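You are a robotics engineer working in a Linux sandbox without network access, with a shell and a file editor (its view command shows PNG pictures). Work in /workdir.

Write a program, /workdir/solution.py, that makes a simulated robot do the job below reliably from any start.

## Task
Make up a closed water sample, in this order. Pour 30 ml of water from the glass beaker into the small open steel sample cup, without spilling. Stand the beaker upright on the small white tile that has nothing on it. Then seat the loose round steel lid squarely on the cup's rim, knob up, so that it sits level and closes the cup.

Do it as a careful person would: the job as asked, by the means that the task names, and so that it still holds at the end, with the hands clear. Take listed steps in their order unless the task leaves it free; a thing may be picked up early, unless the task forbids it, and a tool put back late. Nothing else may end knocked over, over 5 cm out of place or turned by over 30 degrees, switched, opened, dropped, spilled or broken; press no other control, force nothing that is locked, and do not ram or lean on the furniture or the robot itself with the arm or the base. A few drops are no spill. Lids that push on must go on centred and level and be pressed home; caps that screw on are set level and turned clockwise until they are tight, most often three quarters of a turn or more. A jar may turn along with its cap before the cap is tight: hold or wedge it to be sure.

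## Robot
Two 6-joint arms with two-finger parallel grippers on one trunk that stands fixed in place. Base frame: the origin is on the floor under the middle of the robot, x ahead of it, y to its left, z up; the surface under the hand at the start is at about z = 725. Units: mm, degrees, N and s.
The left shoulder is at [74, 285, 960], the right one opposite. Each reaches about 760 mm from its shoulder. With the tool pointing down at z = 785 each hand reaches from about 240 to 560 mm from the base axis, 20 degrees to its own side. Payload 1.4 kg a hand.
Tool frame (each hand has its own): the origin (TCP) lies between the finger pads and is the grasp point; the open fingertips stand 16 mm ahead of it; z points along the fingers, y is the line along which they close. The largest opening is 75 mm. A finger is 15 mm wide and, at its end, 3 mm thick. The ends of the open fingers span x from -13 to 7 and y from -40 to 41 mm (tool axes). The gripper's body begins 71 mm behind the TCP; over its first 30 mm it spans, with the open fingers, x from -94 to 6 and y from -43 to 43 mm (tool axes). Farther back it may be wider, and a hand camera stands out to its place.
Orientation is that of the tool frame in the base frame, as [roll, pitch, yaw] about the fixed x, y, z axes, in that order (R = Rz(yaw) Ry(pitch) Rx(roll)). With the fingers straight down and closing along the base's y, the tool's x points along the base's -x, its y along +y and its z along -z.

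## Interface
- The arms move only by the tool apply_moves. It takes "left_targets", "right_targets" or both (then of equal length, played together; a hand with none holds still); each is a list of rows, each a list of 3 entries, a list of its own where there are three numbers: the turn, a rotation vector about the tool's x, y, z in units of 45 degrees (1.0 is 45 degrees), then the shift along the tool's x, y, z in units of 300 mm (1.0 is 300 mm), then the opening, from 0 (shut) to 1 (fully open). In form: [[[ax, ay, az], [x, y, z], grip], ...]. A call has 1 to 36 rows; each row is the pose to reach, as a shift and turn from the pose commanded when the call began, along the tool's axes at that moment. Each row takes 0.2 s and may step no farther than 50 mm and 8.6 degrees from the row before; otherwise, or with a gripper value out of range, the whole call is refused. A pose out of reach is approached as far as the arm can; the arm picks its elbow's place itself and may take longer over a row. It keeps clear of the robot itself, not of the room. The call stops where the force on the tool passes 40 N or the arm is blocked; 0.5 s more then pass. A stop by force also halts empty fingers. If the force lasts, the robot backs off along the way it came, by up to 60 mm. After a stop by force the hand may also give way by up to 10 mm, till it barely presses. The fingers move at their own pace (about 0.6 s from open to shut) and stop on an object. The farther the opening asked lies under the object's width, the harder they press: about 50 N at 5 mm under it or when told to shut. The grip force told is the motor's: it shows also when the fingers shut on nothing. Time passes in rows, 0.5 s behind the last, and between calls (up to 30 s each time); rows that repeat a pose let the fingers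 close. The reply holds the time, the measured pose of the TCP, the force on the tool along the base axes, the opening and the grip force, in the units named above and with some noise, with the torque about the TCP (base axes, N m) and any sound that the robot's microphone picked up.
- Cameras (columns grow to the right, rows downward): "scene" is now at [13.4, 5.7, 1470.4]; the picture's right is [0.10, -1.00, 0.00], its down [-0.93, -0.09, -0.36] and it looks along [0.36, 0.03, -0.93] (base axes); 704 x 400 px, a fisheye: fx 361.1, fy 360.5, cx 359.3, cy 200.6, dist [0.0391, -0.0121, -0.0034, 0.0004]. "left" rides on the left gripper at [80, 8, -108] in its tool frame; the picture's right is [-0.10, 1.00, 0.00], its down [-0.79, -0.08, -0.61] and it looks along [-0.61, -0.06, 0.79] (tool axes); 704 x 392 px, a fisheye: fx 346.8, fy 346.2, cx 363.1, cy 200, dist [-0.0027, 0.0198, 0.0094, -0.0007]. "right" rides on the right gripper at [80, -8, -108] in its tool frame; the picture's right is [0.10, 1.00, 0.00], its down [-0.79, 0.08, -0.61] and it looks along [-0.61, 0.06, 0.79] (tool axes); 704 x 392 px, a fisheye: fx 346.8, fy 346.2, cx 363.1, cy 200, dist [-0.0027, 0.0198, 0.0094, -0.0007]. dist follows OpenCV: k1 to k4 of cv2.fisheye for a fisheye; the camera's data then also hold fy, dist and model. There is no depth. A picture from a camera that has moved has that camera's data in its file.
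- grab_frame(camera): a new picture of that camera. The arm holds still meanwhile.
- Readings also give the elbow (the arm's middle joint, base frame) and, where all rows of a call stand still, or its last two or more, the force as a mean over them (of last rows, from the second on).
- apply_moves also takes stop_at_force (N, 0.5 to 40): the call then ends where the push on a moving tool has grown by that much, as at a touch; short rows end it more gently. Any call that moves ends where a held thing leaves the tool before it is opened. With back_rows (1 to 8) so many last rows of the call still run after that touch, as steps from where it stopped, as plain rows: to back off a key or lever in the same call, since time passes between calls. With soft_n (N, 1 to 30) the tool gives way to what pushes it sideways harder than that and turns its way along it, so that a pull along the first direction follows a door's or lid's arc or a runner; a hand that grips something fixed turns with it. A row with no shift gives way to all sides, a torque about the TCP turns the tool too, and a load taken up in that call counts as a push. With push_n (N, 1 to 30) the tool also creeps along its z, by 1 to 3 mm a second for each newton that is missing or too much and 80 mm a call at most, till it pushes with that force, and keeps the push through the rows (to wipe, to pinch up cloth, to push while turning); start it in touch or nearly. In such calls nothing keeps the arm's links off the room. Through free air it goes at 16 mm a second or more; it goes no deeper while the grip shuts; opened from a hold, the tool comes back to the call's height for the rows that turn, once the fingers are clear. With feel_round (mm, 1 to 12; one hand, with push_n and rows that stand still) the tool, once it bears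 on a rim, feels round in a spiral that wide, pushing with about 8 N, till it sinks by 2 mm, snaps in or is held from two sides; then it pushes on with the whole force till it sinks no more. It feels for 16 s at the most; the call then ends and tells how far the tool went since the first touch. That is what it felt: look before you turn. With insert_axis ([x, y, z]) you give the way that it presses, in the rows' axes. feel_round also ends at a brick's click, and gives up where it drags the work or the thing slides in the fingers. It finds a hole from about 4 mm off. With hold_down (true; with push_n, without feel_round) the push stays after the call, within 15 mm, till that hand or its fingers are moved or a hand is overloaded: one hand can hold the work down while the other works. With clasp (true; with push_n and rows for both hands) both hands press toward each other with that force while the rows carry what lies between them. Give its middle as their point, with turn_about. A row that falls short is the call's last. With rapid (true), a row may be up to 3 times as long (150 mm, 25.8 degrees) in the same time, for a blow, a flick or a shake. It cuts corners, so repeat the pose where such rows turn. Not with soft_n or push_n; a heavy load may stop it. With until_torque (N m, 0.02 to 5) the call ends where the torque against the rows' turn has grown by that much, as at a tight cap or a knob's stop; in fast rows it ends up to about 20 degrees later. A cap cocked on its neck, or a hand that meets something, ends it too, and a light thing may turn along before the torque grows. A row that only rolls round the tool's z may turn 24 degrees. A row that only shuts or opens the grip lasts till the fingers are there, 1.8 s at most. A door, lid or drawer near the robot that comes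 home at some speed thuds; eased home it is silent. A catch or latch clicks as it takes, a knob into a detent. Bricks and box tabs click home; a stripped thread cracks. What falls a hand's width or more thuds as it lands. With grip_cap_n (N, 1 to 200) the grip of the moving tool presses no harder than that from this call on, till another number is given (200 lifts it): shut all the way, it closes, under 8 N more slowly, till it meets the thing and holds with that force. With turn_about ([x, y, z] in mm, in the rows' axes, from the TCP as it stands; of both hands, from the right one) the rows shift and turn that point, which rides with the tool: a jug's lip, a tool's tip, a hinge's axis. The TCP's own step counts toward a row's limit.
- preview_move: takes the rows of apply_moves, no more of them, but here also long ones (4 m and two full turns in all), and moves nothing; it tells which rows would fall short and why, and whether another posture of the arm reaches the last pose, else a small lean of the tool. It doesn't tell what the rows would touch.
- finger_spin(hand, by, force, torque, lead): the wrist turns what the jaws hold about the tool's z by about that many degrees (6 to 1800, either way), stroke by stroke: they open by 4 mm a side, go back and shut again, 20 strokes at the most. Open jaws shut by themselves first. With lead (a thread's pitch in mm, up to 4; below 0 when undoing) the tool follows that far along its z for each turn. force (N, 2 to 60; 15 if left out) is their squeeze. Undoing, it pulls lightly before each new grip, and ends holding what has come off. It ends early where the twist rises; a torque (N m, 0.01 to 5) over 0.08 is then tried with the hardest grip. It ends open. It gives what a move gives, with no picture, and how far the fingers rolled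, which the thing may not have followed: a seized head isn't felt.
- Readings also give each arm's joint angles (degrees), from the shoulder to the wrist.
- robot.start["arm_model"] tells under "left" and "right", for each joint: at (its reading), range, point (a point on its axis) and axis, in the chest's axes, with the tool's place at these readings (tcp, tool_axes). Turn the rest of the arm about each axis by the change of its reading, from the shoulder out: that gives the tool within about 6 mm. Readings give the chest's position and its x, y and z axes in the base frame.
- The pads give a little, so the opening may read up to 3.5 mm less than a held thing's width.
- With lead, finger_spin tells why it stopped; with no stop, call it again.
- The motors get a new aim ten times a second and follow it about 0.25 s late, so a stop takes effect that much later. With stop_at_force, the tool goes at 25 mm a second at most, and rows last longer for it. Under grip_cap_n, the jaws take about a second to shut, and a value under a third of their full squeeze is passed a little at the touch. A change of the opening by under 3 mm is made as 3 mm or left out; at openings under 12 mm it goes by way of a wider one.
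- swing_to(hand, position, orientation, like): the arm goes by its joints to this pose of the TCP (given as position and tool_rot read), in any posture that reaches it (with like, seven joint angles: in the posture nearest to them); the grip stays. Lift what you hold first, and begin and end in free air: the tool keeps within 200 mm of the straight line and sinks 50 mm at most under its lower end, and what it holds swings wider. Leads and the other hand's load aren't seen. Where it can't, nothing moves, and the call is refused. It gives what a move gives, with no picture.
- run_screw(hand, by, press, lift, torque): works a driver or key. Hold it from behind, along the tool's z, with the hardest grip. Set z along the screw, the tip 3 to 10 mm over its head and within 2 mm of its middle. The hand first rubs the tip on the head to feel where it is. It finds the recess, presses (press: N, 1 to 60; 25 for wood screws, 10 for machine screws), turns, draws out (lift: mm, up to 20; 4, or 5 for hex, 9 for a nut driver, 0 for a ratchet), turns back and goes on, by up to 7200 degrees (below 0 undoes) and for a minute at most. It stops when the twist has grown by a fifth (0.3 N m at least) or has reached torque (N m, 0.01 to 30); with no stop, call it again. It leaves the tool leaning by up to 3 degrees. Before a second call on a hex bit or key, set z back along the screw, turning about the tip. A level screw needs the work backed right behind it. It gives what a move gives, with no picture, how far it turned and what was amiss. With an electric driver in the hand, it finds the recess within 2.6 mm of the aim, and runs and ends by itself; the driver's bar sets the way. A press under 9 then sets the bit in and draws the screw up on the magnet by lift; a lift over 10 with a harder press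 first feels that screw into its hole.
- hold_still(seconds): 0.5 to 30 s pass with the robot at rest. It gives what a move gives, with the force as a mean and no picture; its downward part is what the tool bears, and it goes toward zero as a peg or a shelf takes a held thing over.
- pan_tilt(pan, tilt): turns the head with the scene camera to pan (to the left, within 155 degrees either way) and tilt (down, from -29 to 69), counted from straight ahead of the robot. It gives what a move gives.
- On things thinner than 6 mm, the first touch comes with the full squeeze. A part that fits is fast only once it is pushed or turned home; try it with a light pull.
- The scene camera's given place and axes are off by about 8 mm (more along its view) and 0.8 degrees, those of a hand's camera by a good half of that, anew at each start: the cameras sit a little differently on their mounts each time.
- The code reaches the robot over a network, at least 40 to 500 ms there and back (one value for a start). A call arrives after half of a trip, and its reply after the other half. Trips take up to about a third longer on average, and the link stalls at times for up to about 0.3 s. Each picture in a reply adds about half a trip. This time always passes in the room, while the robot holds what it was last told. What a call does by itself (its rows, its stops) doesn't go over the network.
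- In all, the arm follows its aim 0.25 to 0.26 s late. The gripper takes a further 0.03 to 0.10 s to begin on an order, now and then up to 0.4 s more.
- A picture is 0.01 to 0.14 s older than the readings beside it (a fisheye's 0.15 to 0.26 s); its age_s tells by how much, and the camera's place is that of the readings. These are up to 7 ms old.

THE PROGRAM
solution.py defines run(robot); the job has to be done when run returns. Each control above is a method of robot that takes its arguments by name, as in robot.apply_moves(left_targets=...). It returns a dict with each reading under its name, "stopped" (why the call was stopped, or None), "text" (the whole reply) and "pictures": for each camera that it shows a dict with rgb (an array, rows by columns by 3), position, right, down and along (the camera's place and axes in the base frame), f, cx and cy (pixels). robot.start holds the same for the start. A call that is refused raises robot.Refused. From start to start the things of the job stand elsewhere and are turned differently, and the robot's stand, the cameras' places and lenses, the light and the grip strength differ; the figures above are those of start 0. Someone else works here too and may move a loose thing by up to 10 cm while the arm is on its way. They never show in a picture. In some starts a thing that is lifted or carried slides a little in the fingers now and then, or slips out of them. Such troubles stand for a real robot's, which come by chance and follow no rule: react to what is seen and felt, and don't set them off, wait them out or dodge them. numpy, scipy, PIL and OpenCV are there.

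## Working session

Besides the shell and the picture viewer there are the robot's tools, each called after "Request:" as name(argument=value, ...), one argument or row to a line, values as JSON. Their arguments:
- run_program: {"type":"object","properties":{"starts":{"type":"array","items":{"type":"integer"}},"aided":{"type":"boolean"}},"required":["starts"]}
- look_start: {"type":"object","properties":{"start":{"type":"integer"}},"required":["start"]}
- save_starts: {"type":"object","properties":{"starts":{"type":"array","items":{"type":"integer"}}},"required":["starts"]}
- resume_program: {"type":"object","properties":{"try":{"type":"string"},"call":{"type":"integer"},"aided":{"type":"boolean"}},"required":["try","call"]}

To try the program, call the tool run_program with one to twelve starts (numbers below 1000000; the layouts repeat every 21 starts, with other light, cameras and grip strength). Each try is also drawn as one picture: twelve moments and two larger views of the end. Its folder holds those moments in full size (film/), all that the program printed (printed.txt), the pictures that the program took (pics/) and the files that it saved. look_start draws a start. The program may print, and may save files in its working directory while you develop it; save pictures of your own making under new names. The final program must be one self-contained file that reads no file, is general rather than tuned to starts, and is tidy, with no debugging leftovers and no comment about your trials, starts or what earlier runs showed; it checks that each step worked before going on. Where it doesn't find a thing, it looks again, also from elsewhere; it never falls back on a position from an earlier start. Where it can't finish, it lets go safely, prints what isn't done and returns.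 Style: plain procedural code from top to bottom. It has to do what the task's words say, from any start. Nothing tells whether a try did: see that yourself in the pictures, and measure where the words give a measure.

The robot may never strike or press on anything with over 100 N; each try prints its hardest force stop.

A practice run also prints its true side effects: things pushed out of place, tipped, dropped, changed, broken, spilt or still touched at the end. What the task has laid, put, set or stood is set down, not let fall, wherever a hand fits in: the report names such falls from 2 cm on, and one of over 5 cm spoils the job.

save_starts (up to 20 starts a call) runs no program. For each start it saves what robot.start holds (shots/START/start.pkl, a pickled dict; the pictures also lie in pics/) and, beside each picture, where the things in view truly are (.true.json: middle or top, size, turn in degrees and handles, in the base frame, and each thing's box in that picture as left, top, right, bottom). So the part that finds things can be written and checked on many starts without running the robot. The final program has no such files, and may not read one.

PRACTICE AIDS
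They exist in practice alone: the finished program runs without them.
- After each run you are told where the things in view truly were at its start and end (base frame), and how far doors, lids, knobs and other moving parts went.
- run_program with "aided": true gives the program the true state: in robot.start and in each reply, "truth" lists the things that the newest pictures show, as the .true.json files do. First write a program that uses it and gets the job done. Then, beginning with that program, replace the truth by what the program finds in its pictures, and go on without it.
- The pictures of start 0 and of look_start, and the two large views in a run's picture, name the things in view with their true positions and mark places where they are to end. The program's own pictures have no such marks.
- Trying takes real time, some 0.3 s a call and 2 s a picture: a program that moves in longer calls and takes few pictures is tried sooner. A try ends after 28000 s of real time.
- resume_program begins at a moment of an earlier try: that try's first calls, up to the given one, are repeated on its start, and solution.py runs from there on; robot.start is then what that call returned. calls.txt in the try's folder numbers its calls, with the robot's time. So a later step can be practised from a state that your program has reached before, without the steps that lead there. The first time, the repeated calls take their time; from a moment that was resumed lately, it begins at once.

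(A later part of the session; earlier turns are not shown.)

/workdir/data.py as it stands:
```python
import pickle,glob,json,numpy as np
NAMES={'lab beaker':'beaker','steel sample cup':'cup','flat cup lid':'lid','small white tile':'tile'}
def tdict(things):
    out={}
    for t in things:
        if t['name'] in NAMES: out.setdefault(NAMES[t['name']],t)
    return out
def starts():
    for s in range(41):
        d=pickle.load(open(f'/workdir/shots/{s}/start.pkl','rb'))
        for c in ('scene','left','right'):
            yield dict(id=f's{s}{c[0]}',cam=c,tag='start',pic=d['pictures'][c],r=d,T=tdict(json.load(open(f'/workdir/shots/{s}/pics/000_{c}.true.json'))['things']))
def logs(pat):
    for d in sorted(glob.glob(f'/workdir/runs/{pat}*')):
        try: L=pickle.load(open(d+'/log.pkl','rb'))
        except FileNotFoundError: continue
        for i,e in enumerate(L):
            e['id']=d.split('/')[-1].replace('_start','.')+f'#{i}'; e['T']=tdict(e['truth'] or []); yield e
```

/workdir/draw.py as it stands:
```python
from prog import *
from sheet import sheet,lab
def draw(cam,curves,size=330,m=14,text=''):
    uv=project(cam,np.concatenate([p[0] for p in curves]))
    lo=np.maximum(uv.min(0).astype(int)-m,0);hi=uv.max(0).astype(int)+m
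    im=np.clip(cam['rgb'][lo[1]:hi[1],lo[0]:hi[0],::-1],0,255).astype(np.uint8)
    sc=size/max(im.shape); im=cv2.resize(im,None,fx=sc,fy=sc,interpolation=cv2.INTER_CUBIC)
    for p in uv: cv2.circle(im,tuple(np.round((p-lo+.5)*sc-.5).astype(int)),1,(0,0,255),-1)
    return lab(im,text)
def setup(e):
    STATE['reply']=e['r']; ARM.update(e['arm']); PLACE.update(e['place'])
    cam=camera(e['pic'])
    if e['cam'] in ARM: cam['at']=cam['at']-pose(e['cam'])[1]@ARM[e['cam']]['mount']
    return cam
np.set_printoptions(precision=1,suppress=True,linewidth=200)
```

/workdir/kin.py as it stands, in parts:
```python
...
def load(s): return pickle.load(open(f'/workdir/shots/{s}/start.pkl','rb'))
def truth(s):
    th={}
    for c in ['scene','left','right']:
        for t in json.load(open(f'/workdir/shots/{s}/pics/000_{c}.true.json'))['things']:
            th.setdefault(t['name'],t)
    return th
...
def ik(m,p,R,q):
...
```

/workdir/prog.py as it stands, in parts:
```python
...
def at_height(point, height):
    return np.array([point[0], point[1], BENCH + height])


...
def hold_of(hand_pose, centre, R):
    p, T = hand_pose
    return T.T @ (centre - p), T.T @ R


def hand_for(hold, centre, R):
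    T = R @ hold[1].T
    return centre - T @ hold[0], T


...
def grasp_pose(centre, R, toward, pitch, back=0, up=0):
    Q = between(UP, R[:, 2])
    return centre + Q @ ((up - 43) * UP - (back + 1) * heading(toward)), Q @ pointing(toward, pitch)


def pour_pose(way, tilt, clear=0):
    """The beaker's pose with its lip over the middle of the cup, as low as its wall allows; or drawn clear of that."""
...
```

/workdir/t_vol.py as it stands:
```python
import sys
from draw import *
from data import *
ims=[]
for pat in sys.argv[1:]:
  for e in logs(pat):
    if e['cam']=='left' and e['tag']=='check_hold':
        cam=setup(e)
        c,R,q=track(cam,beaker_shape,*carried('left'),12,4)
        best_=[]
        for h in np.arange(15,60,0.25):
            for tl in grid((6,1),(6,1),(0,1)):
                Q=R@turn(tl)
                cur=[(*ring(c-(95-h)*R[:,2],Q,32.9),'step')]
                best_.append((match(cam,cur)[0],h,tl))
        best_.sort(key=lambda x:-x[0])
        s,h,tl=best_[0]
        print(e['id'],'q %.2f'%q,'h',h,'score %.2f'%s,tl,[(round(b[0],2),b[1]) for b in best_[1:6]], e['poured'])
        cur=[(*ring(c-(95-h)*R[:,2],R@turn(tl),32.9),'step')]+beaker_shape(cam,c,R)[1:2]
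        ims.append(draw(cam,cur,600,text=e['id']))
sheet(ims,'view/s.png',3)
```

```bash
cd /workdir; for s in 9 15 2; do echo == $s; grep -E "^TILT|RESULT|^way|^grasp|^hold|SEAT|^press" runs/019_start$s/notes.txt | grep -v "poured 0.0" | cut -c1-260; done; python3 t_vol.py 019_start9 019_start15 019_start2 | cut -c1-70,250-
```

```text
== 9
grasp -60.5 35 spout 61.9
hold [-32.4  -0.4 -26.3] [ 1.5 -0.  -1.3] [-2.1  0.8  0. ] 69.0
way -167.8 -128 side -45.0
hold [-30.3   0.  -26.4] [ 2.1  0.4 -0.1] [-1.1  1.3 -0. ] 69.0
TILT 67.5 poured 7.6 lip off [-2.1  5.7  6.3]
TILT 67.5 poured 7.9 lip off [-1.9  5.4  5.5]
TILT 68.9 poured 13.2 lip off [-2.1  5.7  6.4]
TILT 68.9 poured 18.7 lip off [-1.7 10.7  4.1]
TILT 68.9 poured 20.0 lip off [-1.5 14.3  1.2]
TILT 69.4 poured 20.3 lip off [-2.3 19.2 -3.2]
TILT 70.0 poured 25.8 lip off [-4.5  8.6 -0.6]
RESULT 32.9
hold [-31.9  -0.3 -27.3] [-1.6 -0.3 -0.9] [ 0.6 -0.7  0. ] 69.0
press [ 2.9 -6.5 -3.5] [-5.2, 5.3, 2.6] None ["left joints allow a turn about the tool's z of: [120.0, -110.0]"]
hold [ 5.2  0.5 23.9] [-0.9  0.5  0.3] [-0.2 -0.4  0. ] 10.5
hold [ 6.   0.4 23.2] [ 0.8 -0.1 -0.7] [ 0.3 -0.4 -0. ] 10.5
press [ 4.9  1.2 -8.8] [-2.6, 1.1, 7.5] None ["right joints allow a turn about the tool's z of: [120.0, -120.0]", 'the right tool went since the first touch: [3.3, 1.7, -0.5]']
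SEAT lean 0.4 off [3.  0.8 2.1]
== 15
grasp -44.4 35 spout -26.1
hold [-34.9  -0.2 -26.2] [ 0.7 -0.4 -1.7] [-0.4 -1.7  0. ] 68.0
way -53.2 -118 side -35.0
hold [-35.1  -0.5 -25.9] [-0.2 -0.2  0.4] [ 0.6  0.8 -0. ] 68.0
TILT 67.5 poured 10.8 lip off [-0.3  3.7 -2.3]
TILT 67.5 poured 14.5 lip off [-0.4 -2.9  1.9]
TILT 67.8 poured 13.7 lip off [-0.3 -3.2  1.9]
TILT 68.9 poured 13.7 lip off [ 0.7  2.5 -2.3]
TILT 69.9 poured 24.5 lip off [-0.1  1.4 -1. ]
RESULT 26.6
TILT 68.4 poured 27.4 lip off [-0.6  1.4 -1.4]
TILT 68.5 poured 30.8 lip off [-0.8  3.  -2.9]
RESULT 30.0
hold [-35.4  -0.1 -26. ] [-0.3  0.3 -0.2] [0.1 0.6 0. ] 68.0
press [ 5.2 -4.1 -7.7] [-3.0, 3.4, 4.5] None ["left joints allow a turn about the tool's z of: [120.0, -110.0]"]
== 2
grasp -85.7 35 spout -122.0
hold [-35.    0.6 -26.1] [ 0.4  1.5 -2. ] [ 1.9 -2.6 -0. ] 69.1
way 0.0 -128 side -36.5
hold [-36.3  -0.5 -23.4] [-1.3 -1.1  2.7] [-1.3  2.5  0. ] 69.1
TILT 66.0 poured 7.9 lip off [0.1 0.4 0.5]
TILT 66.0 poured 15.8 lip off [ 0.3 -1.6  1.1]
TILT 66.0 poured 14.2 lip off [-0.2 -0.6 -1.9]
TILT 67.0 poured 17.6 lip off [ 0.3  1.6 -3.9]
TILT 67.2 poured 19.8 lip off [-1.5  4.7  0.2]
TILT 67.5 poured 21.1 lip off [ 1.3 -1.   8.3]
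TILT 67.9 poured 21.1 lip off [0.4 0.  0.2]
TILT 68.5 poured 20.8 lip off [-0.9  6.  -6.4]
TILT 69.2 poured 25.0 lip off [-1.8  4.7 -6.7]
RESULT 24.2
TILT 67.7 poured 24.2 lip off [ 0.7 -1.6  9.9]
TILT 68.1 poured 26.3 lip off [ 1.   2.4 -1. ]
TILT 68.1 poured 29.5 lip off [ 0.8 -2.5  1.1]
RESULT 29.5
hold [-31.6  -1.3 -28. ] [ 4.8 -0.7 -4.6] [ 3.6 -3.2 -0.1] 67.5
press [  3.7  -3.8 -14.5] [-1.2, 1.6, 2.6] None ["left joints allow a turn about the tool's z of: [120.0, -110.0]"]
hold [ 4.3  0.3 26.4] [ 0.2 -0.3 -0.5] [ 0.4 -0.1 -0. ] 10.2
hold [ 3.6  0.4 26.8] [-0.7  0.1  0.4] [-0. -0.  0.] 10.2
hold [ 3.6  0.2 26.7] [-0.1  0.2  0.6] [ 0.2 -0.2  0. ] 10.2
hold [ 3.4  0.1 27. ] [-0.2 -0.1  0.4] [-0.9  0.1 -0. ] 10.2
hold [ 3.9 -0.3 27.6] [ 0.5 -0.4  0.5] [-0.  -0.2  0. ] 10.2
press [ 3.5 -0.6  0.7] [-5.1, 0.5, 6.1] None ["right joints allow a turn about the tool's z of: [100.0, -150.0]"]
019.9#13 q 0.43 h 37.5 score 0.41 [1. 0. 0.] [(np.float32(0.4), np.flo
019.9#15 q 0.42 h 38.75 score 0.54 [-3. -3.  0.] [(np.float32(0.51), n
019.9#40 q 0.45 h 26.5 score 0.39 [-4. -2.  0.] [(np.float32(0.37), np887429014
019.15#13 q 0.44 h 33.0 score 0.38 [2. 2. 0.] [(np.float32(0.37), np.f
019.15#15 q 0.36 h 33.25 score 0.42 [-3.  1.  0.] [(np.float32(0.41), 
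019.15#42 q 0.39 h 24.0 score 0.38 [-1. -2.  0.] [(np.float32(0.36), n0617693352603
019.2#11 q 0.39 h 31.5 score 0.41 [-1.  1.  0.] [(np.float32(0.4), np.
019.2#13 q 0.38 h 32.25 score 0.40 [ 4. -2.  0.] [(np.float32(0.38), n
019.2#44 q 0.40 h 22.75 score 0.30 [ 1. -1.  0.] [(np.float32(0.3), np1363963
```

```bash
cd /workdir; grep -A4 -E "^#(1[4-9]|2[0-9]|3[0-9]) " runs/019_start9/notes.txt | grep -E "^#|sight|follow cup" | cut -c1-150 | sed 's/call [0-9]* //; s/right sight |//' | awk '{printf "%s%s", $0, (/^  sight/? "\n":" ")}' | sed 's/  */ /g' | cut -c1-220;  python3 sheet.py 019_start9 "cam=='right' and 30<=i<=39" 5 1.6 "(470,0,704,260)"
```

```text
#14 t=71.5 right watch | beaker=[516,-104,846]/5/-137 #15 t=71.5 left check_hold | #16 t=77.4 beaker=[540,-97,820]/38/-144 follow cup [ 485.5 -180.4 769.3] [ 2.2 -0.2 0. ] 0.83 sight [ 522.8 -120.2 855.5] tilt 38.8 error
#17 t=83.7 beaker=[530,-128,799]/43/-145 follow cup [ 485.3 -179.8 768.5] [ 2.2 -0.2 0. ] 0.69 sight [ 508.8 -149.7 831.3] tilt 42.5 error [ -8. -17.6 18. ] [-4.4 -4.4 -5.6] 0.58
#18 t=86.1 beaker=[527,-139,807]/48/-146 follow cup [ 485.4 -179.8 768.6] [ 2.2 -0.2 0. ] 0.78 sight [ 502.4 -163.2 836.6] tilt 47.8 error [ -9.5 -15.5 17.1] [-3.4 -3.2 -5.1] 0.52
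#19 t=87.6 beaker=[529,-140,824]/50/-145 follow cup [ 485.5 -180.6 769.2] [ 2.2 -0.2 0. ] 0.84 sight [ 503.4 -165.8 853.5] tilt 50.3 error [ -9.3 -13.8 16.1] [-3.3 -1.8 -4.2] 0.63
#20 t=89.7 beaker=[524,-133,804]/51/-148 follow cup [ 485.3 -179.8 768.6] [ 2.2 -0.2 0. ] 0.77 sight [ 499.5 -160.7 832.6] tilt 51.4 error [ -9.3 -14.7 14.7] [-3.3 -1.6 -4.1] 0.57
#21 t=91.0 beaker=[523,-132,796]/52/-149 follow cup [ 485.3 -180.1 768.9] [ 2.2 -0.2 0. ] 0.77 sight [ 498.6 -159.3 823.4] tilt 52.4 error [ -8.7 -16.2 15.7] [-3.3 -1.6 -4.2] 0.58
#22 t=92.2 beaker=[523,-134,800]/53/-149 follow cup [ 485.3 -179.8 768.5] [ 2.2 -0.2 0. ] 0.76 sight [ 499.1 -163.3 827.6] tilt 53.5 error [ -9. -15.2 14.4] [-3. -1.5 -4.1] 0.55
#23 t=93.5 beaker=[524,-133,803]/55/-150 follow cup [ 485.3 -179.8 768.5] [ 2.2 -0.2 0. ] 0.76 sight [ 499.1 -163.3 828.8] tilt 55.4 error [ -9.4 -15.9 14.2] [-2.6 -1.6 -4.1] 0.54
#24 t=95.0 beaker=[521,-130,787]/57/-152 cup=[483,-183,746]/0/123 follow cup [ 485.4 -180. 768.4] [ 2.2 -0.2 0. ] 0.74 sight [ 497.1 -161.8 817. ] tilt 56.8 error [ -8.9 -16.9 11.5] [-2.5 -1.5 -4.2] 0.49
#25 t=96.3 beaker=[522,-130,803]/59/-152 follow cup [ 484.7 -181.2 768.5] [ 2.2 -0.2 0. ] 0.76 sight [ 497.2 -161.2 827. ] tilt 58.9 error [ -6.1 -22.2 20.5] [-2.8 -1.2 -4.5] 0.51
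#26 t=97.5 beaker=[521,-129,803]/59/-153 follow cup [ 484.7 -181.1 768.5] [ 2.2 -0.2 0. ] 0.74 sight [ 495.7 -160.1 828.4] tilt 59.3 error [ -6.3 -21.4 13.8] [-2.7 -1. -4.2] 0.52
#27 t=98.8 beaker=[518,-128,791]/60/-155 follow cup [ 484.7 -181.1 768.3] [ 2.2 -0.2 0. ] 0.74 sight [ 494.6 -160.8 821.4] tilt 60.2 error [ -8. -20.1 10.4] [-2.3 -1. -3.8] 0.53
#28 t=100.1 beaker=[519,-128,793]/61/-155 follow cup [ 484.7 -181.3 768.6] [ 2.2 -0.2 0. ] 0.73 sight [ 492.9 -158.6 812.9] tilt 61.3 error [ -7.1 -21.9 17.7] [-2.7 -0.9 -4.3] 0.53
#29 t=101.3 beaker=[519,-130,792]/61/-155 follow cup [ 484.7 -181.1 768.3] [ 2.2 -0.2 0. ] 0.73 sight [ 493.4 -161. 813.8] tilt 61.9 error [ -7.7 -19.9 15.6] [-2.7 -0.8 -4.3] 0.50
#30 t=102.9 beaker=[520,-130,806]/63/-155 follow cup [ 484.6 -181.3 768.7] [ 2.2 -0.2 0. ] 0.71 sight [ 493.2 -162.1 826.6] tilt 63.4 error [ -7.6 -20.7 15.1] [-2.4 -0.8 -4.3] 0.53
#31 t=104.4 beaker=[519,-131,805]/64/-156 follow cup [ 484.6 -181.5 768.8] [ 2.2 -0.2 0. ] 0.71 sight [ 492.6 -162.4 827.4] tilt 64.1 error [ -6.8 -21.2 16.7] [-2.4 -0.8 -4.4] 0.47
#32 t=105.6 beaker=[520,-130,807]/65/-156 follow cup [ 484.7 -181.4 768.7] [ 2.2 -0.2 0. ] 0.71 sight [ 492.9 -162.6 826.5] tilt 65.1 error [ -8.2 -20. 14.7] [-2.3 -0.7 -4.2] 0.50
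#33 t=106.8 beaker=[520,-131,808]/66/-157 follow cup [ 484.7 -181.5 768.9] [ 2.2 -0.2 0. ] 0.72 sight [ 492.2 -162.9 827. ] tilt 65.9 error [ -8.3 -20.4 15.1] [-2.3 -0.6 -4.3] 0.48
#34 t=108.0 beaker=[520,-130,810]/67/-158 follow cup [ 484.5 -181.4 769. ] [ 2.2 -0.2 0. ] 0.73 sight [ 492.5 -158. 824.7] tilt 66.5 error [ -8.8 -25.2 18.5] [-2. -0.6 -4. ] 0.39
#35 t=109.1 beaker=[519,-131,808]/67/-158 follow cup [ 484.5 -181.2 768.9] [ 2.2 -0.2 0. ] 0.74 sight [ 492.7 -154.3 821.7] tilt 66.8 error [ -8.8 -29.3 22. ] [-2.1 -0.3 -3.5] 0.45
#36 t=110.3 beaker=[517,-129,805]/67/-160 follow cup [ 484.5 -181.1 768.7] [ 2.2 -0.2 0. ] 0.73 sight [ 491.8 -149.7 817.2] tilt 67.4 error [-10.2 -32.3 21. ] [-1.9 0.1 -2.7] 0.41
#37 t=111.4 beaker=[517,-129,805]/68/-160 follow cup [ 484.5 -180.8 768.6] [ 2.2 -0.2 0. ] 0.76 sight [ 489.3 -160.5 819.6] tilt 67.7 error [ -9.5 -20.9 15.1] [-2. -0.4 -3.9] 0.48
#38 t=115.2 beaker=[515,-128,792]/67/-162 follow cup [ 484.6 -181.3 768.9] [ 2.2 -0.2 0. ] 0.73 sight [ 487.6 -160.4 809. ] tilt 67.3 error [ -7.3 -19.4 16.1] [-2. -0.5 -3.9] 0.44
#39 t=122.0 beaker=[525,-122,854]/4/-141 follow cup [ 484.6 -181.1 768.7] [ 2.2 -0.2 0. ] 0.88 sight [ 526.4 -125.7 905. ] tilt 5.2 error [ -3.1 -10.3 9.9] [-5.9 -3.5 -0. ] 0.54
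#40 t=122.0 left check_hold | 
```

View /workdir/view/s.png

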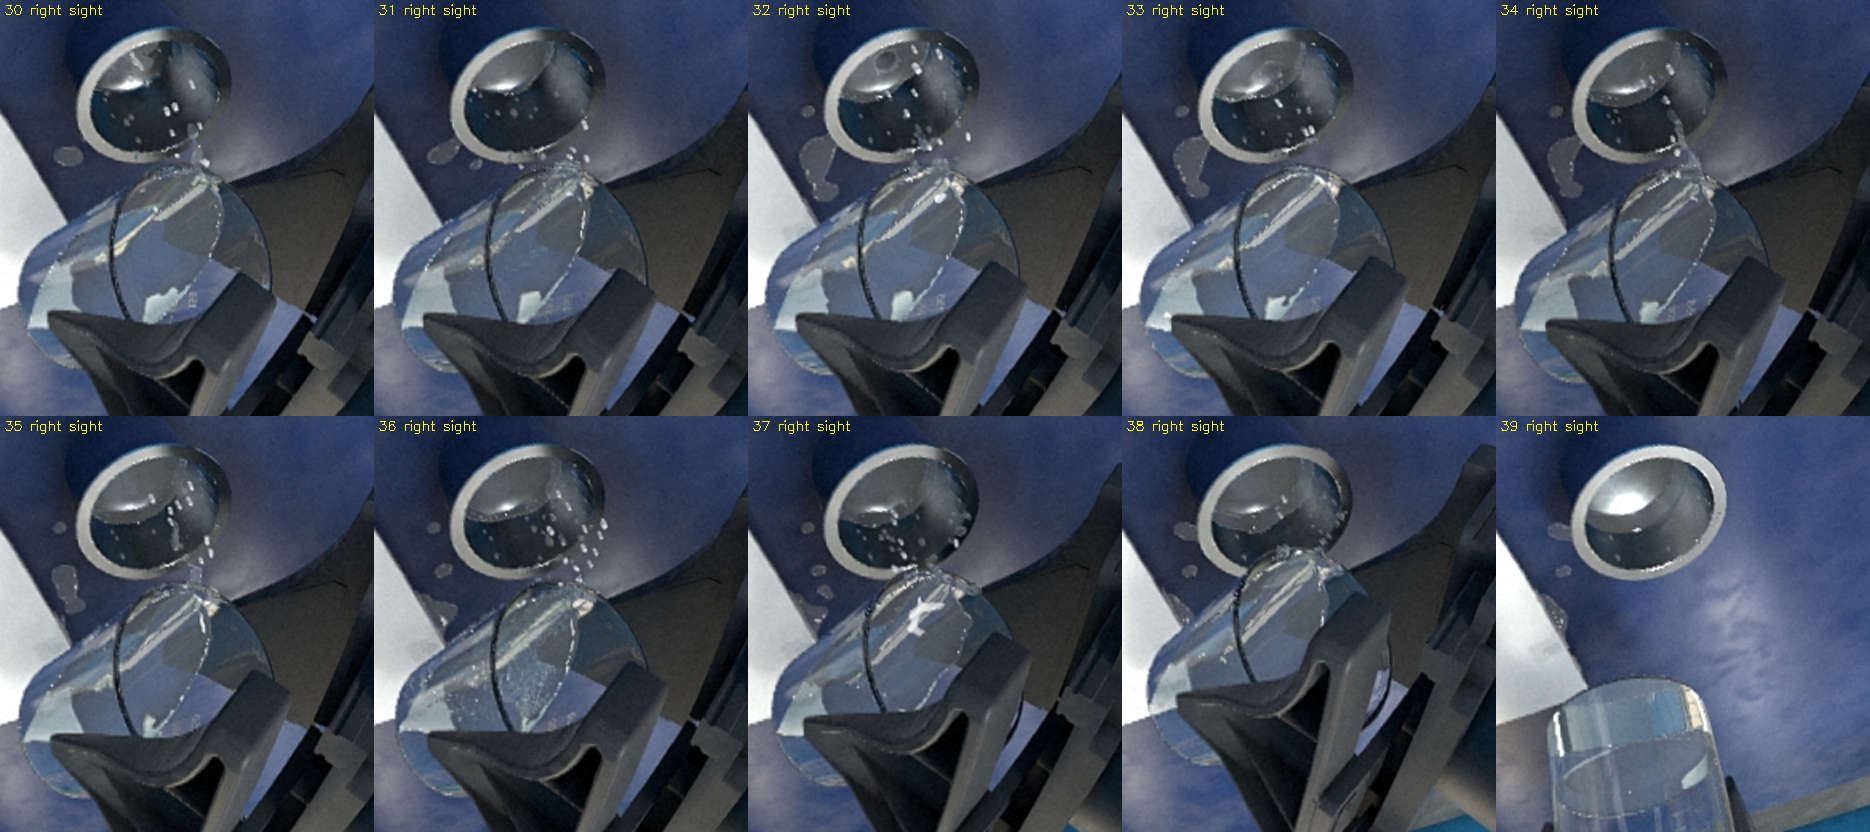

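```bash
cd /workdir; python3 - <<'EOF'
import pickle
for s,rng in ((9,range(15,40)),(2,range(14,45,3)),(15,range(14,42,3))):
  L=pickle.load(open(f'runs/019_start{s}/log.pkl','rb'))
  for i in rng:
    r=L[i]['r']; mv=[n for n in L[i-1]['notes'] if n[0]=='   move']
    print(s,i,r['left_position'],r['left_joint angles'],mv[-1][4].round(1) if mv else '',mv[-1][5].round(1) if mv else '',[l[-100:] for l in r['text'].split('\n') if not l.startswith(('left_','right_','chest','head','time','left joints','right joints'))])
EOF
python3 -c "
from kin import *
st=load(0); m=st['arm_model']['left']
for k in m: print(k,m[k])"; cat t_feas_base.py
```

```text
9 15 [512.7, -118.2, 864.2] [35.3, 57.6, 0.0, 56.8, 23.8, 53.7, -32.8]   []
9 16 [534.0, -119.7, 836.9] [44.5, 70.8, 0.0, 31.8, 43.5, 89.6, -50.2] [ 0.2  0.3 -0.4] [ 0.8 -0.8  0.6] []
9 17 [520.8, -150.4, 818.7] [48.6, 69.4, 0.0, 41.4, 31.1, 94.7, -52.6] [ 2.2 -2.3 10.1] [-0.7 -0.4 -0. ] []
9 18 [515.9, -161.0, 826.0] [50.9, 68.9, 0.0, 42.7, 28.6, 99.7, -55.3] [-0.2  1.1 -3.5] [0.4 0.1 0.1] []
9 19 [517.5, -161.2, 842.7] [51.3, 68.7, 0.0, 40.0, 31.3, 101.6, -55.6] [ -4.    4.1 -21.9] [1.7 1.7 0.2] []
9 20 [512.6, -155.3, 820.7] [51.6, 72.1, 0.0, 36.7, 34.9, 102.6, -55.2] [ 0.1  0.3 -1.8] [-0.1  0.2  0.4] []
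9 21 [512.0, -154.6, 813.0] [51.8, 74.3, 0.0, 33.8, 36.4, 103.8, -54.9] [ 0.6 -1.2  4.3] [-0.2 -0.4 -0.1] []
9 22 [512.7, -157.2, 816.5] [52.3, 75.5, 0.0, 31.0, 37.8, 105.2, -55.2] [ 0.5 -0.2  1.6] [ 0.2 -0.4 -0.1] []
9 23 [512.9, -157.1, 818.8] [52.8, 76.7, 0.0, 28.6, 39.1, 107.4, -55.9] [-0.1  0.8 -2.1] [-0.1  0.3 -0.2] []
9 24 [511.5, -155.9, 805.1] [53.1, 79.2, 0.0, 26.6, 39.8, 108.6, -56.5] [ 0.9 -1.  11.5] [-0.4 -0.6  0. ] []
9 25 [515.3, -160.5, 825.0] [53.6, 80.8, 0.0, 20.1, 43.1, 110.4, -57.2] [ -2.6   2.5 -11.3] [ 0.8  0.7 -0. ] []
9 26 [513.5, -158.4, 819.9] [53.6, 82.9, 0.0, 16.6, 45.6, 110.4, -57.5] [ 1.9 -5.4  2.4] [ 0.6 -0.5 -0. ] ['proached as far as the arm can: row 2 (row 2: the arm is stretched; short by 4.0 mm and 1.0 degrees)']
9 27 [510.8, -157.1, 810.2] [54.0, 84.6, 0.0, 15.3, 46.2, 111.5, -57.7] [ 4.1 -5.9  5.7] [ 0.3 -1.1  0.2] ['proached as far as the arm can: row 2 (row 2: the arm is stretched; short by 4.0 mm and 1.0 degrees)']
9 28 [510.0, -156.4, 809.3] [54.1, 83.0, 0.0, 19.0, 44.2, 112.3, -57.7] [ 2.9 -5.1  3.9] [ 1.5 -1.7  0.3] ['proached as far as the arm can: row 2 (row 2: the arm is stretched; short by 4.0 mm and 1.0 degrees)']
9 29 [510.2, -156.9, 808.5] [54.3, 81.9, 0.0, 21.8, 42.4, 112.7, -58.2] [ 3.6 -7.  12.1] [ 1.7 -2.   0.3] ['proached as far as the arm can: row 2 (row 2: the arm is stretched; short by 5.0 mm and 1.0 degrees)']
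9 30 [510.7, -158.5, 821.9] [54.8, 82.5, 0.0, 18.5, 44.2, 114.6, -58.8] [ 2.2 -3.7 -3. ] [ 2.2 -1.1  0.2] ['proached as far as the arm can: row 3 (row 3: the arm is stretched; short by 5.0 mm and 1.0 degrees)']
9 31 [511.2, -159.2, 824.7] [54.9, 82.4, 0.0, 18.4, 44.0, 115.4, -59.2] [ 1.6 -4.  -5.8] [ 3.3 -1.3  0.3] ['proached as far as the arm can: row 3 (row 3: the arm is stretched; short by 4.0 mm and 1.0 degrees)']
9 32 [510.2, -157.9, 822.5] [55.1, 82.4, 0.0, 19.2, 43.7, 116.2, -59.6] [ 3.5 -5.9 -2. ] [ 2.3 -1.   0.1] ['proached as far as the arm can: row 2 (row 2: the arm is stretched; short by 3.0 mm and 1.0 degrees)']
9 33 [509.7, -158.5, 823.9] [55.3, 82.4, 0.0, 19.0, 43.8, 116.8, -60.1] [ 2.3 -4.2 -5.1] [ 2.9 -1.3  0.7] ['proached as far as the arm can: row 2 (row 2: the arm is stretched; short by 3.0 mm and 1.0 degrees)']
9 34 [509.6, -158.1, 825.4] [55.5, 83.3, 0.0, 17.2, 44.7, 117.6, -60.3] [ 2.3 -5.  -6.1] [ 2.3 -0.7  0.4] ['proached as far as the arm can: row 2 (row 2: the arm is stretched; short by 4.0 mm and 1.0 degrees)']
9 35 [509.9, -158.7, 826.0] [55.5, 82.5, 0.0, 18.9, 43.6, 117.7, -60.3] [ 1.3 -9.  -3.2] [ 2.9 -0.5  0.7] ['proached as far as the arm can: row 1 (row 1: the arm is stretched; short by 4.0 mm and 1.0 degrees)']
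9 36 [507.4, -156.6, 820.8] [55.7, 84.0, 0.0, 16.5, 45.6, 118.0, -60.3] [  3.5 -15.2   5.4] [ 2.  -0.9  1.1] ['proached as far as the arm can: row 2 (row 2: the arm is stretched; short by 7.0 mm and 1.0 degrees)']
9 37 [505.6, -155.8, 817.6] [55.9, 84.0, 0.0, 17.5, 45.2, 118.6, -60.3] [  3.2 -18.6   7.7] [ 2.  -0.7  1.8] ['proached as far as the arm can: row 1 (row 1: the arm is stretched; short by 5.0 mm and 1.0 degrees)']
9 38 [505.8, -154.1, 807.8] [55.7, 86.2, 0.0, 14.6, 46.5, 118.1, -60.1] [10.1 -0.3  8.4] [-6.3  5.9  0.3] []
9 39 [524.0, -138.7, 874.8] [36.2, 67.3, 0.0, 35.5, 36.5, 52.9, -35.9] [-10.9 -19.5   2.3] [-0.6  0.4 -0.4] []
2 14 [471.0, -84.6, 835.1] [45.0, 49.9, 0.0, 70.2, 30.2, 83.9, -55.5] [ 1.3 -1.4  2.8] [-0.2 -0.3 -0. ] []
2 17 [447.5, -124.9, 813.6] [53.8, 58.8, 0.0, 59.7, 34.6, 99.4, -53.3] [-0.7  1.1  0.7] [ 0.1 -0.1 -0. ] []
2 20 [447.3, -124.4, 813.8] [55.1, 60.9, 0.0, 56.3, 37.4, 104.2, -53.7] [-1.3  0.6 -0.2] [ 0.3 -0.3 -0. ] []
2 23 [445.3, -123.3, 813.2] [56.7, 62.6, 0.0, 54.4, 39.0, 109.5, -54.7] [-0.6 -0.5 -0.2] [-0.1  0.2  0.3] []
2 26 [444.6, -124.6, 813.7] [57.8, 65.5, 0.0, 49.6, 42.6, 113.4, -54.2] [-0.6 -0.   0.2] [ 0.4 -0.3 -0.1] []
2 29 [443.4, -127.0, 816.4] [58.8, 68.1, 0.0, 44.9, 46.0, 116.8, -54.2] [-0.5  0.1 -0.8] [0.1 0.  0.1] []
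2 32 [443.0, -127.3, 815.8] [59.1, 68.1, 0.0, 45.4, 45.4, 117.8, -54.6] [-0.5  0.8  0.2] [0.1 0.3 0.2] []
2 35 [442.0, -130.7, 812.1] [59.8, 73.5, 0.0, 35.8, 51.9, 119.6, -53.5] [ 1.7 -0.9  3.4] [-0.3 -0.3  0. ] []
2 38 [447.7, -125.4, 817.8] [58.1, 70.0, 0.0, 40.1, 49.7, 115.8, -53.4] [-0.6 -0.2 -3.5] [0.2 0.3 0.1] []
2 41 [443.5, -129.8, 814.9] [59.9, 77.3, 0.0, 28.0, 57.1, 121.4, -52.6] [-1.2 -0.9  1.4] [-0.4  0.   0.3] []
2 44 [453.0, -119.8, 861.1] [39.7, 48.4, 0.0, 72.4, 21.1, 55.7, -37.1]   []
15 14 [269.7, -34.8, 863.1] [49.5, 9.4, 0.0, 137.4, -14.5, 64.1, -22.0] [-2.7  2.6 -1.9] [0.2 0.2 0.5] []
15 17 [269.3, -32.2, 809.9] [65.3, 24.6, 0.0, 119.6, 10.0, 100.4, -29.8] [ 0.1 -0.2 -1.5] [0.1 0.2 0.3] []
15 20 [265.7, -28.2, 797.3] [68.4, 31.6, 0.0, 111.5, 20.2, 108.1, -26.6] [0.7 0.4 0.5] [0.  0.2 0.2] []
15 23 [266.2, -27.9, 797.9] [69.7, 34.5, 0.0, 107.2, 25.4, 111.9, -25.7] [-0.2  0.6 -0.2] [ 0.  0. -0.] []
15 26 [266.3, -28.2, 797.4] [71.2, 37.7, 0.0, 103.3, 29.8, 115.9, -24.9] [-0.2  1.1  0.3] [0.1 0.1 0. ] []
15 29 [266.6, -29.1, 799.0] [72.1, 40.0, 0.0, 100.0, 33.6, 118.7, -24.2] [-0.1  0.5  0.7] [-0.   0.  -0.2] []
15 32 [266.3, -31.4, 803.3] [73.0, 41.5, 0.0, 97.1, 37.1, 120.8, -23.6] [-0.7  0.  -0.2] [-0.3  0.2  0.5] []
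15 35 [266.0, -28.3, 801.9] [73.4, 42.5, 0.0, 96.6, 38.2, 122.5, -23.3] [-0.3 -0.5  0.4] [0.3 0.  0.1] []
15 38 [265.8, -29.7, 800.7] [73.2, 42.2, 0.0, 97.0, 37.3, 121.6, -23.7] [-0.1  1.2  0.3] [0.3 0.2 0.2] []
15 41 [269.0, -24.1, 853.3] [48.9, 9.5, 0.0, 138.8, -14.7, 66.1, -17.4] [ 0.7 -4.3  0.8] [-1.3 -0.4  0.2] []
at [46.62, 21.85, 0.0, 78.71, 78.82, 90.24, 46.42]
range [[-148.0, 173.0], [-88.0, 118.0], [0.0, 0.0], [2.0, 175.0], [-88.0, 88.0], [2.0, 178.0], [-118.0, 118.0]]
point [[60.0, 300.0, -40.9], [73.7, 285.4, 0.0], [73.7, 285.4, 0.0], [141.2, 214.0, 245.0], [314.2, 31.0, 259.1], [341.9, 1.7, 185.5], [315.1, 30.3, 149.8]]
axis [[0.0, 0.0, -1.0], [0.7268, 0.6869, 0.0], [0.0, 0.0, 0.0], [0.7268, 0.6869, 0.0], [0.7268, 0.6869, 0.0], [0.6868, -0.7267, 0.0108], [-0.0105, 0.0049, 0.9999]]
slides [False, False, False, False, False, False, False]
tcp [272.5, 29.8, 18.4]
tool_axes [[-0.9999, 0.0034, -0.0105], [0.0034, 1.0, -0.0049], [0.0105, -0.0049, -0.9999]]
from draw import *
import kin
st=kin.load(0); ML=kin.model(st,'left'); MR=kin.model(st,'right')
def ok(m,poses,q):
    worst=99
    for p,R in poses:
        q,e=kin.ik(m,p,R,q)
        if e>1: return None
        worst=min(worst,(q-m['rng'][:,0]).min(),(m['rng'][:,1]-q).min())
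    return worst
```

```bash
cd /workdir; python3 sheet.py 019_start2 "cam=='right' and 26<=i<=43" 6 1.45 "(480,0,690,230)"; cp view/s.png view/s2.png;  python3 sheet.py 019_start15 "cam=='right' and 30<=i<=41" 6 1.45 "(480,0,690,230)"
```

```text
(no output)
```

View /workdir/view/s2.png

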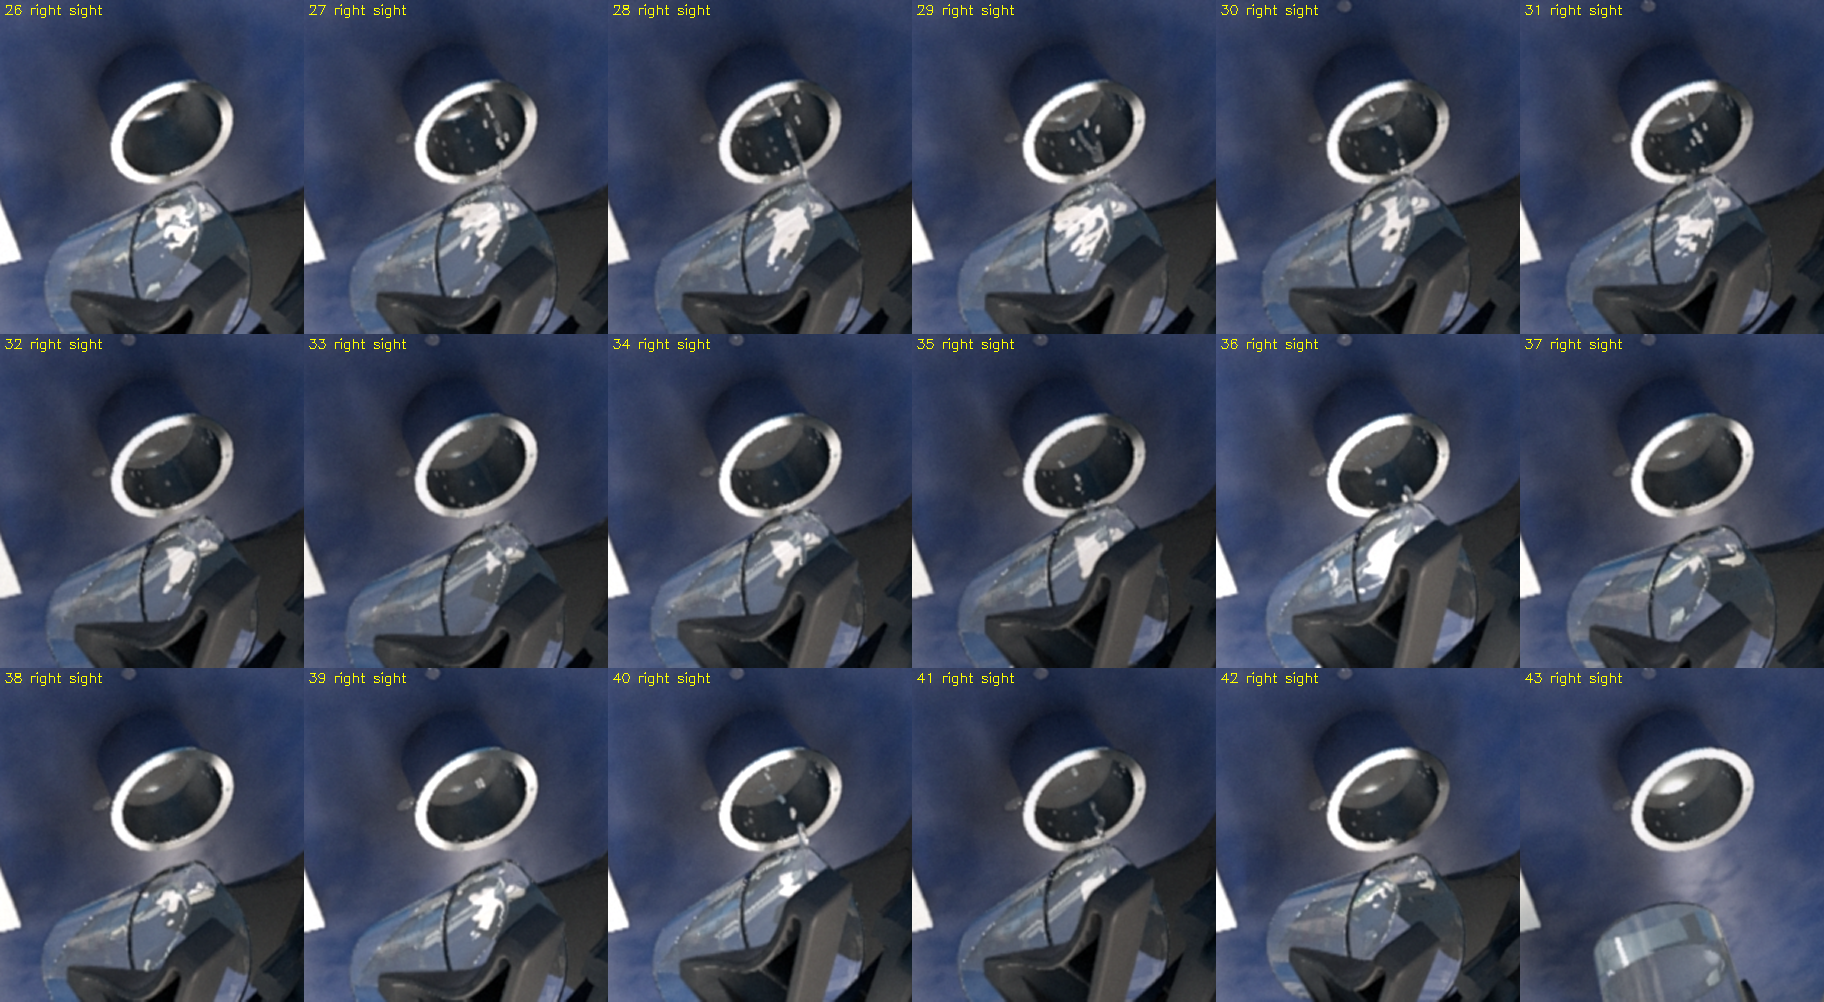

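View /workdir/view/s.png

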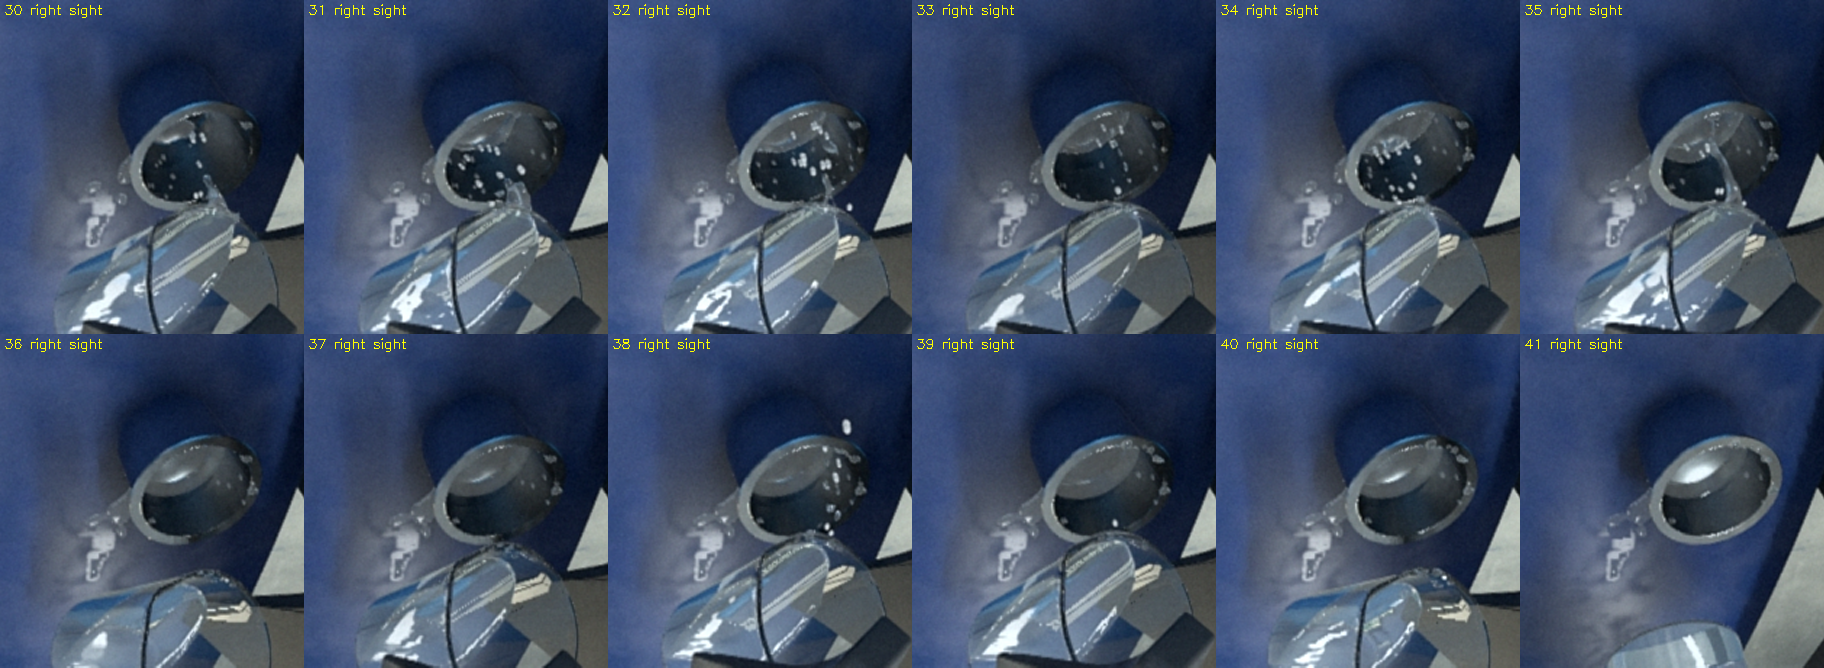

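```bash
cd /workdir; cat > t_feas3.py <<'EOF'
from t_feas_base import *
def run(m,poses,q):
    Q=[]
    for p,R in poses:
        q,e=kin.ik(m,p,R,q)
        if e>1: return None
        Q.append(q)
    Q=np.array(Q); mar=np.minimum(Q-m['rng'][:,0],m['rng'][:,1]-Q)
    return Q[:,2].min(),Q[:,2].max(),mar[:,[0,1,3,4,5]].min()
import sys
pitch=int(sys.argv[1])
for side in (-25,-35,-45):
  print('side',side,'   toward:',*['%10d'%t for t in (-90,-105,-120,-135,-150,-165,-180)])
  for s in (9,2,18,8,0,3,12,15,16,11,17):
    th=kin.truth(s); PLACE['cup']=at_height(th['steel sample cup']['centre'],CUP_H)
    c=np.array([0,0,0.]); hold=hold_of(grasp_pose(c,LEVEL,-side,pitch),c,LEVEL)
    o='%2d %4.0f %4.0f     '%(s,*PLACE['cup'][:2])
    for toward in (-90,-105,-120,-135,-150,-165,-180):
        r=run(ML,[hand_for(hold,*pour_pose((0,toward),*st)) for st in ((0,25),(20,25),(40,25),(55,0),(65,0),(78,0))],[40,30,100,0,70,-30])
        o+=' %3.0f-%3.0f/%2.0f'%r if r else '      -    '
    print(o)
EOF
python3 t_feas3.py 35
```

```text
side -25    toward:        -90       -105       -120       -135       -150       -165       -180
 9  484 -182           -          -          -          -          -          -          -    
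 2  416 -163           -          -          -      32- 46/29      -          -          -    
18  412 -167           -          -          -      28- 45/29      -          -          -    
 8  398 -140           -          -      30- 87/21  56- 64/36      -          -          -    
 0  375 -151           -          -      29- 92/18  56- 67/36      -          -          -    
 3  332  -82       49-137/10  66-128/27  80-114/42  92- 98/35  65-100/22      -          -    
12  387    9       78-137/31  90-123/43 100-108/35  81-109/26      -          -          -    
15  241  -90       62-149/11  74-144/24  86-133/39  97-118/39  97-110/34  71-114/15      -    
16  292  107      121-160/45 129-145/36 129-143/29 112-144/ 7      -          -          -    
11  370   67       99-143/43 109-129/38 110-122/33  88-125/14      -          -          -    
17  352   78      105-147/45 114-133/38 115-127/33  94-130/12      -          -          -    
side -35    toward:        -90       -105       -120       -135       -150       -165       -180
 9  484 -182           -          -          -          -          -          -          -    
 2  416 -163           -          -      17- 86/23  55- 63/41      -          -          -    
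18  412 -167           -          -          -      54- 63/41      -          -          -    
 8  398 -140           -          -      52- 95/40  70- 76/40  30- 82/22      -          -    
 0  375 -151           -          -      51-100/37  70- 81/42  47- 82/33      -          -    
 3  332  -82       54-139/14  73-132/35  88-121/50 101-106/39  82-109/34  47-115/ 8      -    
12  387    9       83-140/37  97-130/50 108-116/40  95-117/34  68-123/19      -          -    
15  241  -90       63-149/11  78-146/28  92-138/47 105-126/45 109-118/36  86-122/32  57-127/ 6
16  292  107      125-165/49 134-153/41 138-150/34 122-151/23 105-157/ 3      -          -    
11  370   67      104-148/49 115-136/44 120-129/36 100-132/31  78-137/ 8      -          -    
17  352   78      110-152/49 120-141/44 125-134/36 106-137/29  85-142/ 7      -          -    
side -45    toward:        -90       -105       -120       -135       -150       -165       -180
 9  484 -182           -          -          -      23- 40/40      -          -          -    
 2  416 -163           -          -      47- 92/45  69- 75/47  40- 80/36      -          -    
18  412 -167           -          -      45- 93/45  68- 75/48  42- 80/36      -          -    
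 8  398 -140           -      30-112/22  64-101/45  81- 86/47  59- 91/36      -          -    
 0  375 -151           -      22-114/15  63-105/44  81- 90/49  67- 91/39      -          -    
 3  332  -82       56-139/16  78-135/41  95-126/44 108-114/46  95-117/37  69-122/25      -    
12  387    9       87-143/41 103-135/43 115-123/46 106-124/38  84-130/27  53-132/ 8      -    
15  241  -90       62-147/ 9  80-147/31  97-142/41 111-132/45 118-125/42  99-129/35  75-133/21
16  292  107      127-168/42 138-159/42 146-155/39 131-158/34 114-163/18      -          -    
11  370   67      107-152/41 121-142/44 129-135/41 112-139/35  91-143/23  67-145/ 4      -    
17  352   78      113-156/41 126-147/43 133-140/41 117-144/34  97-148/23  76-150/ 3      -    
```

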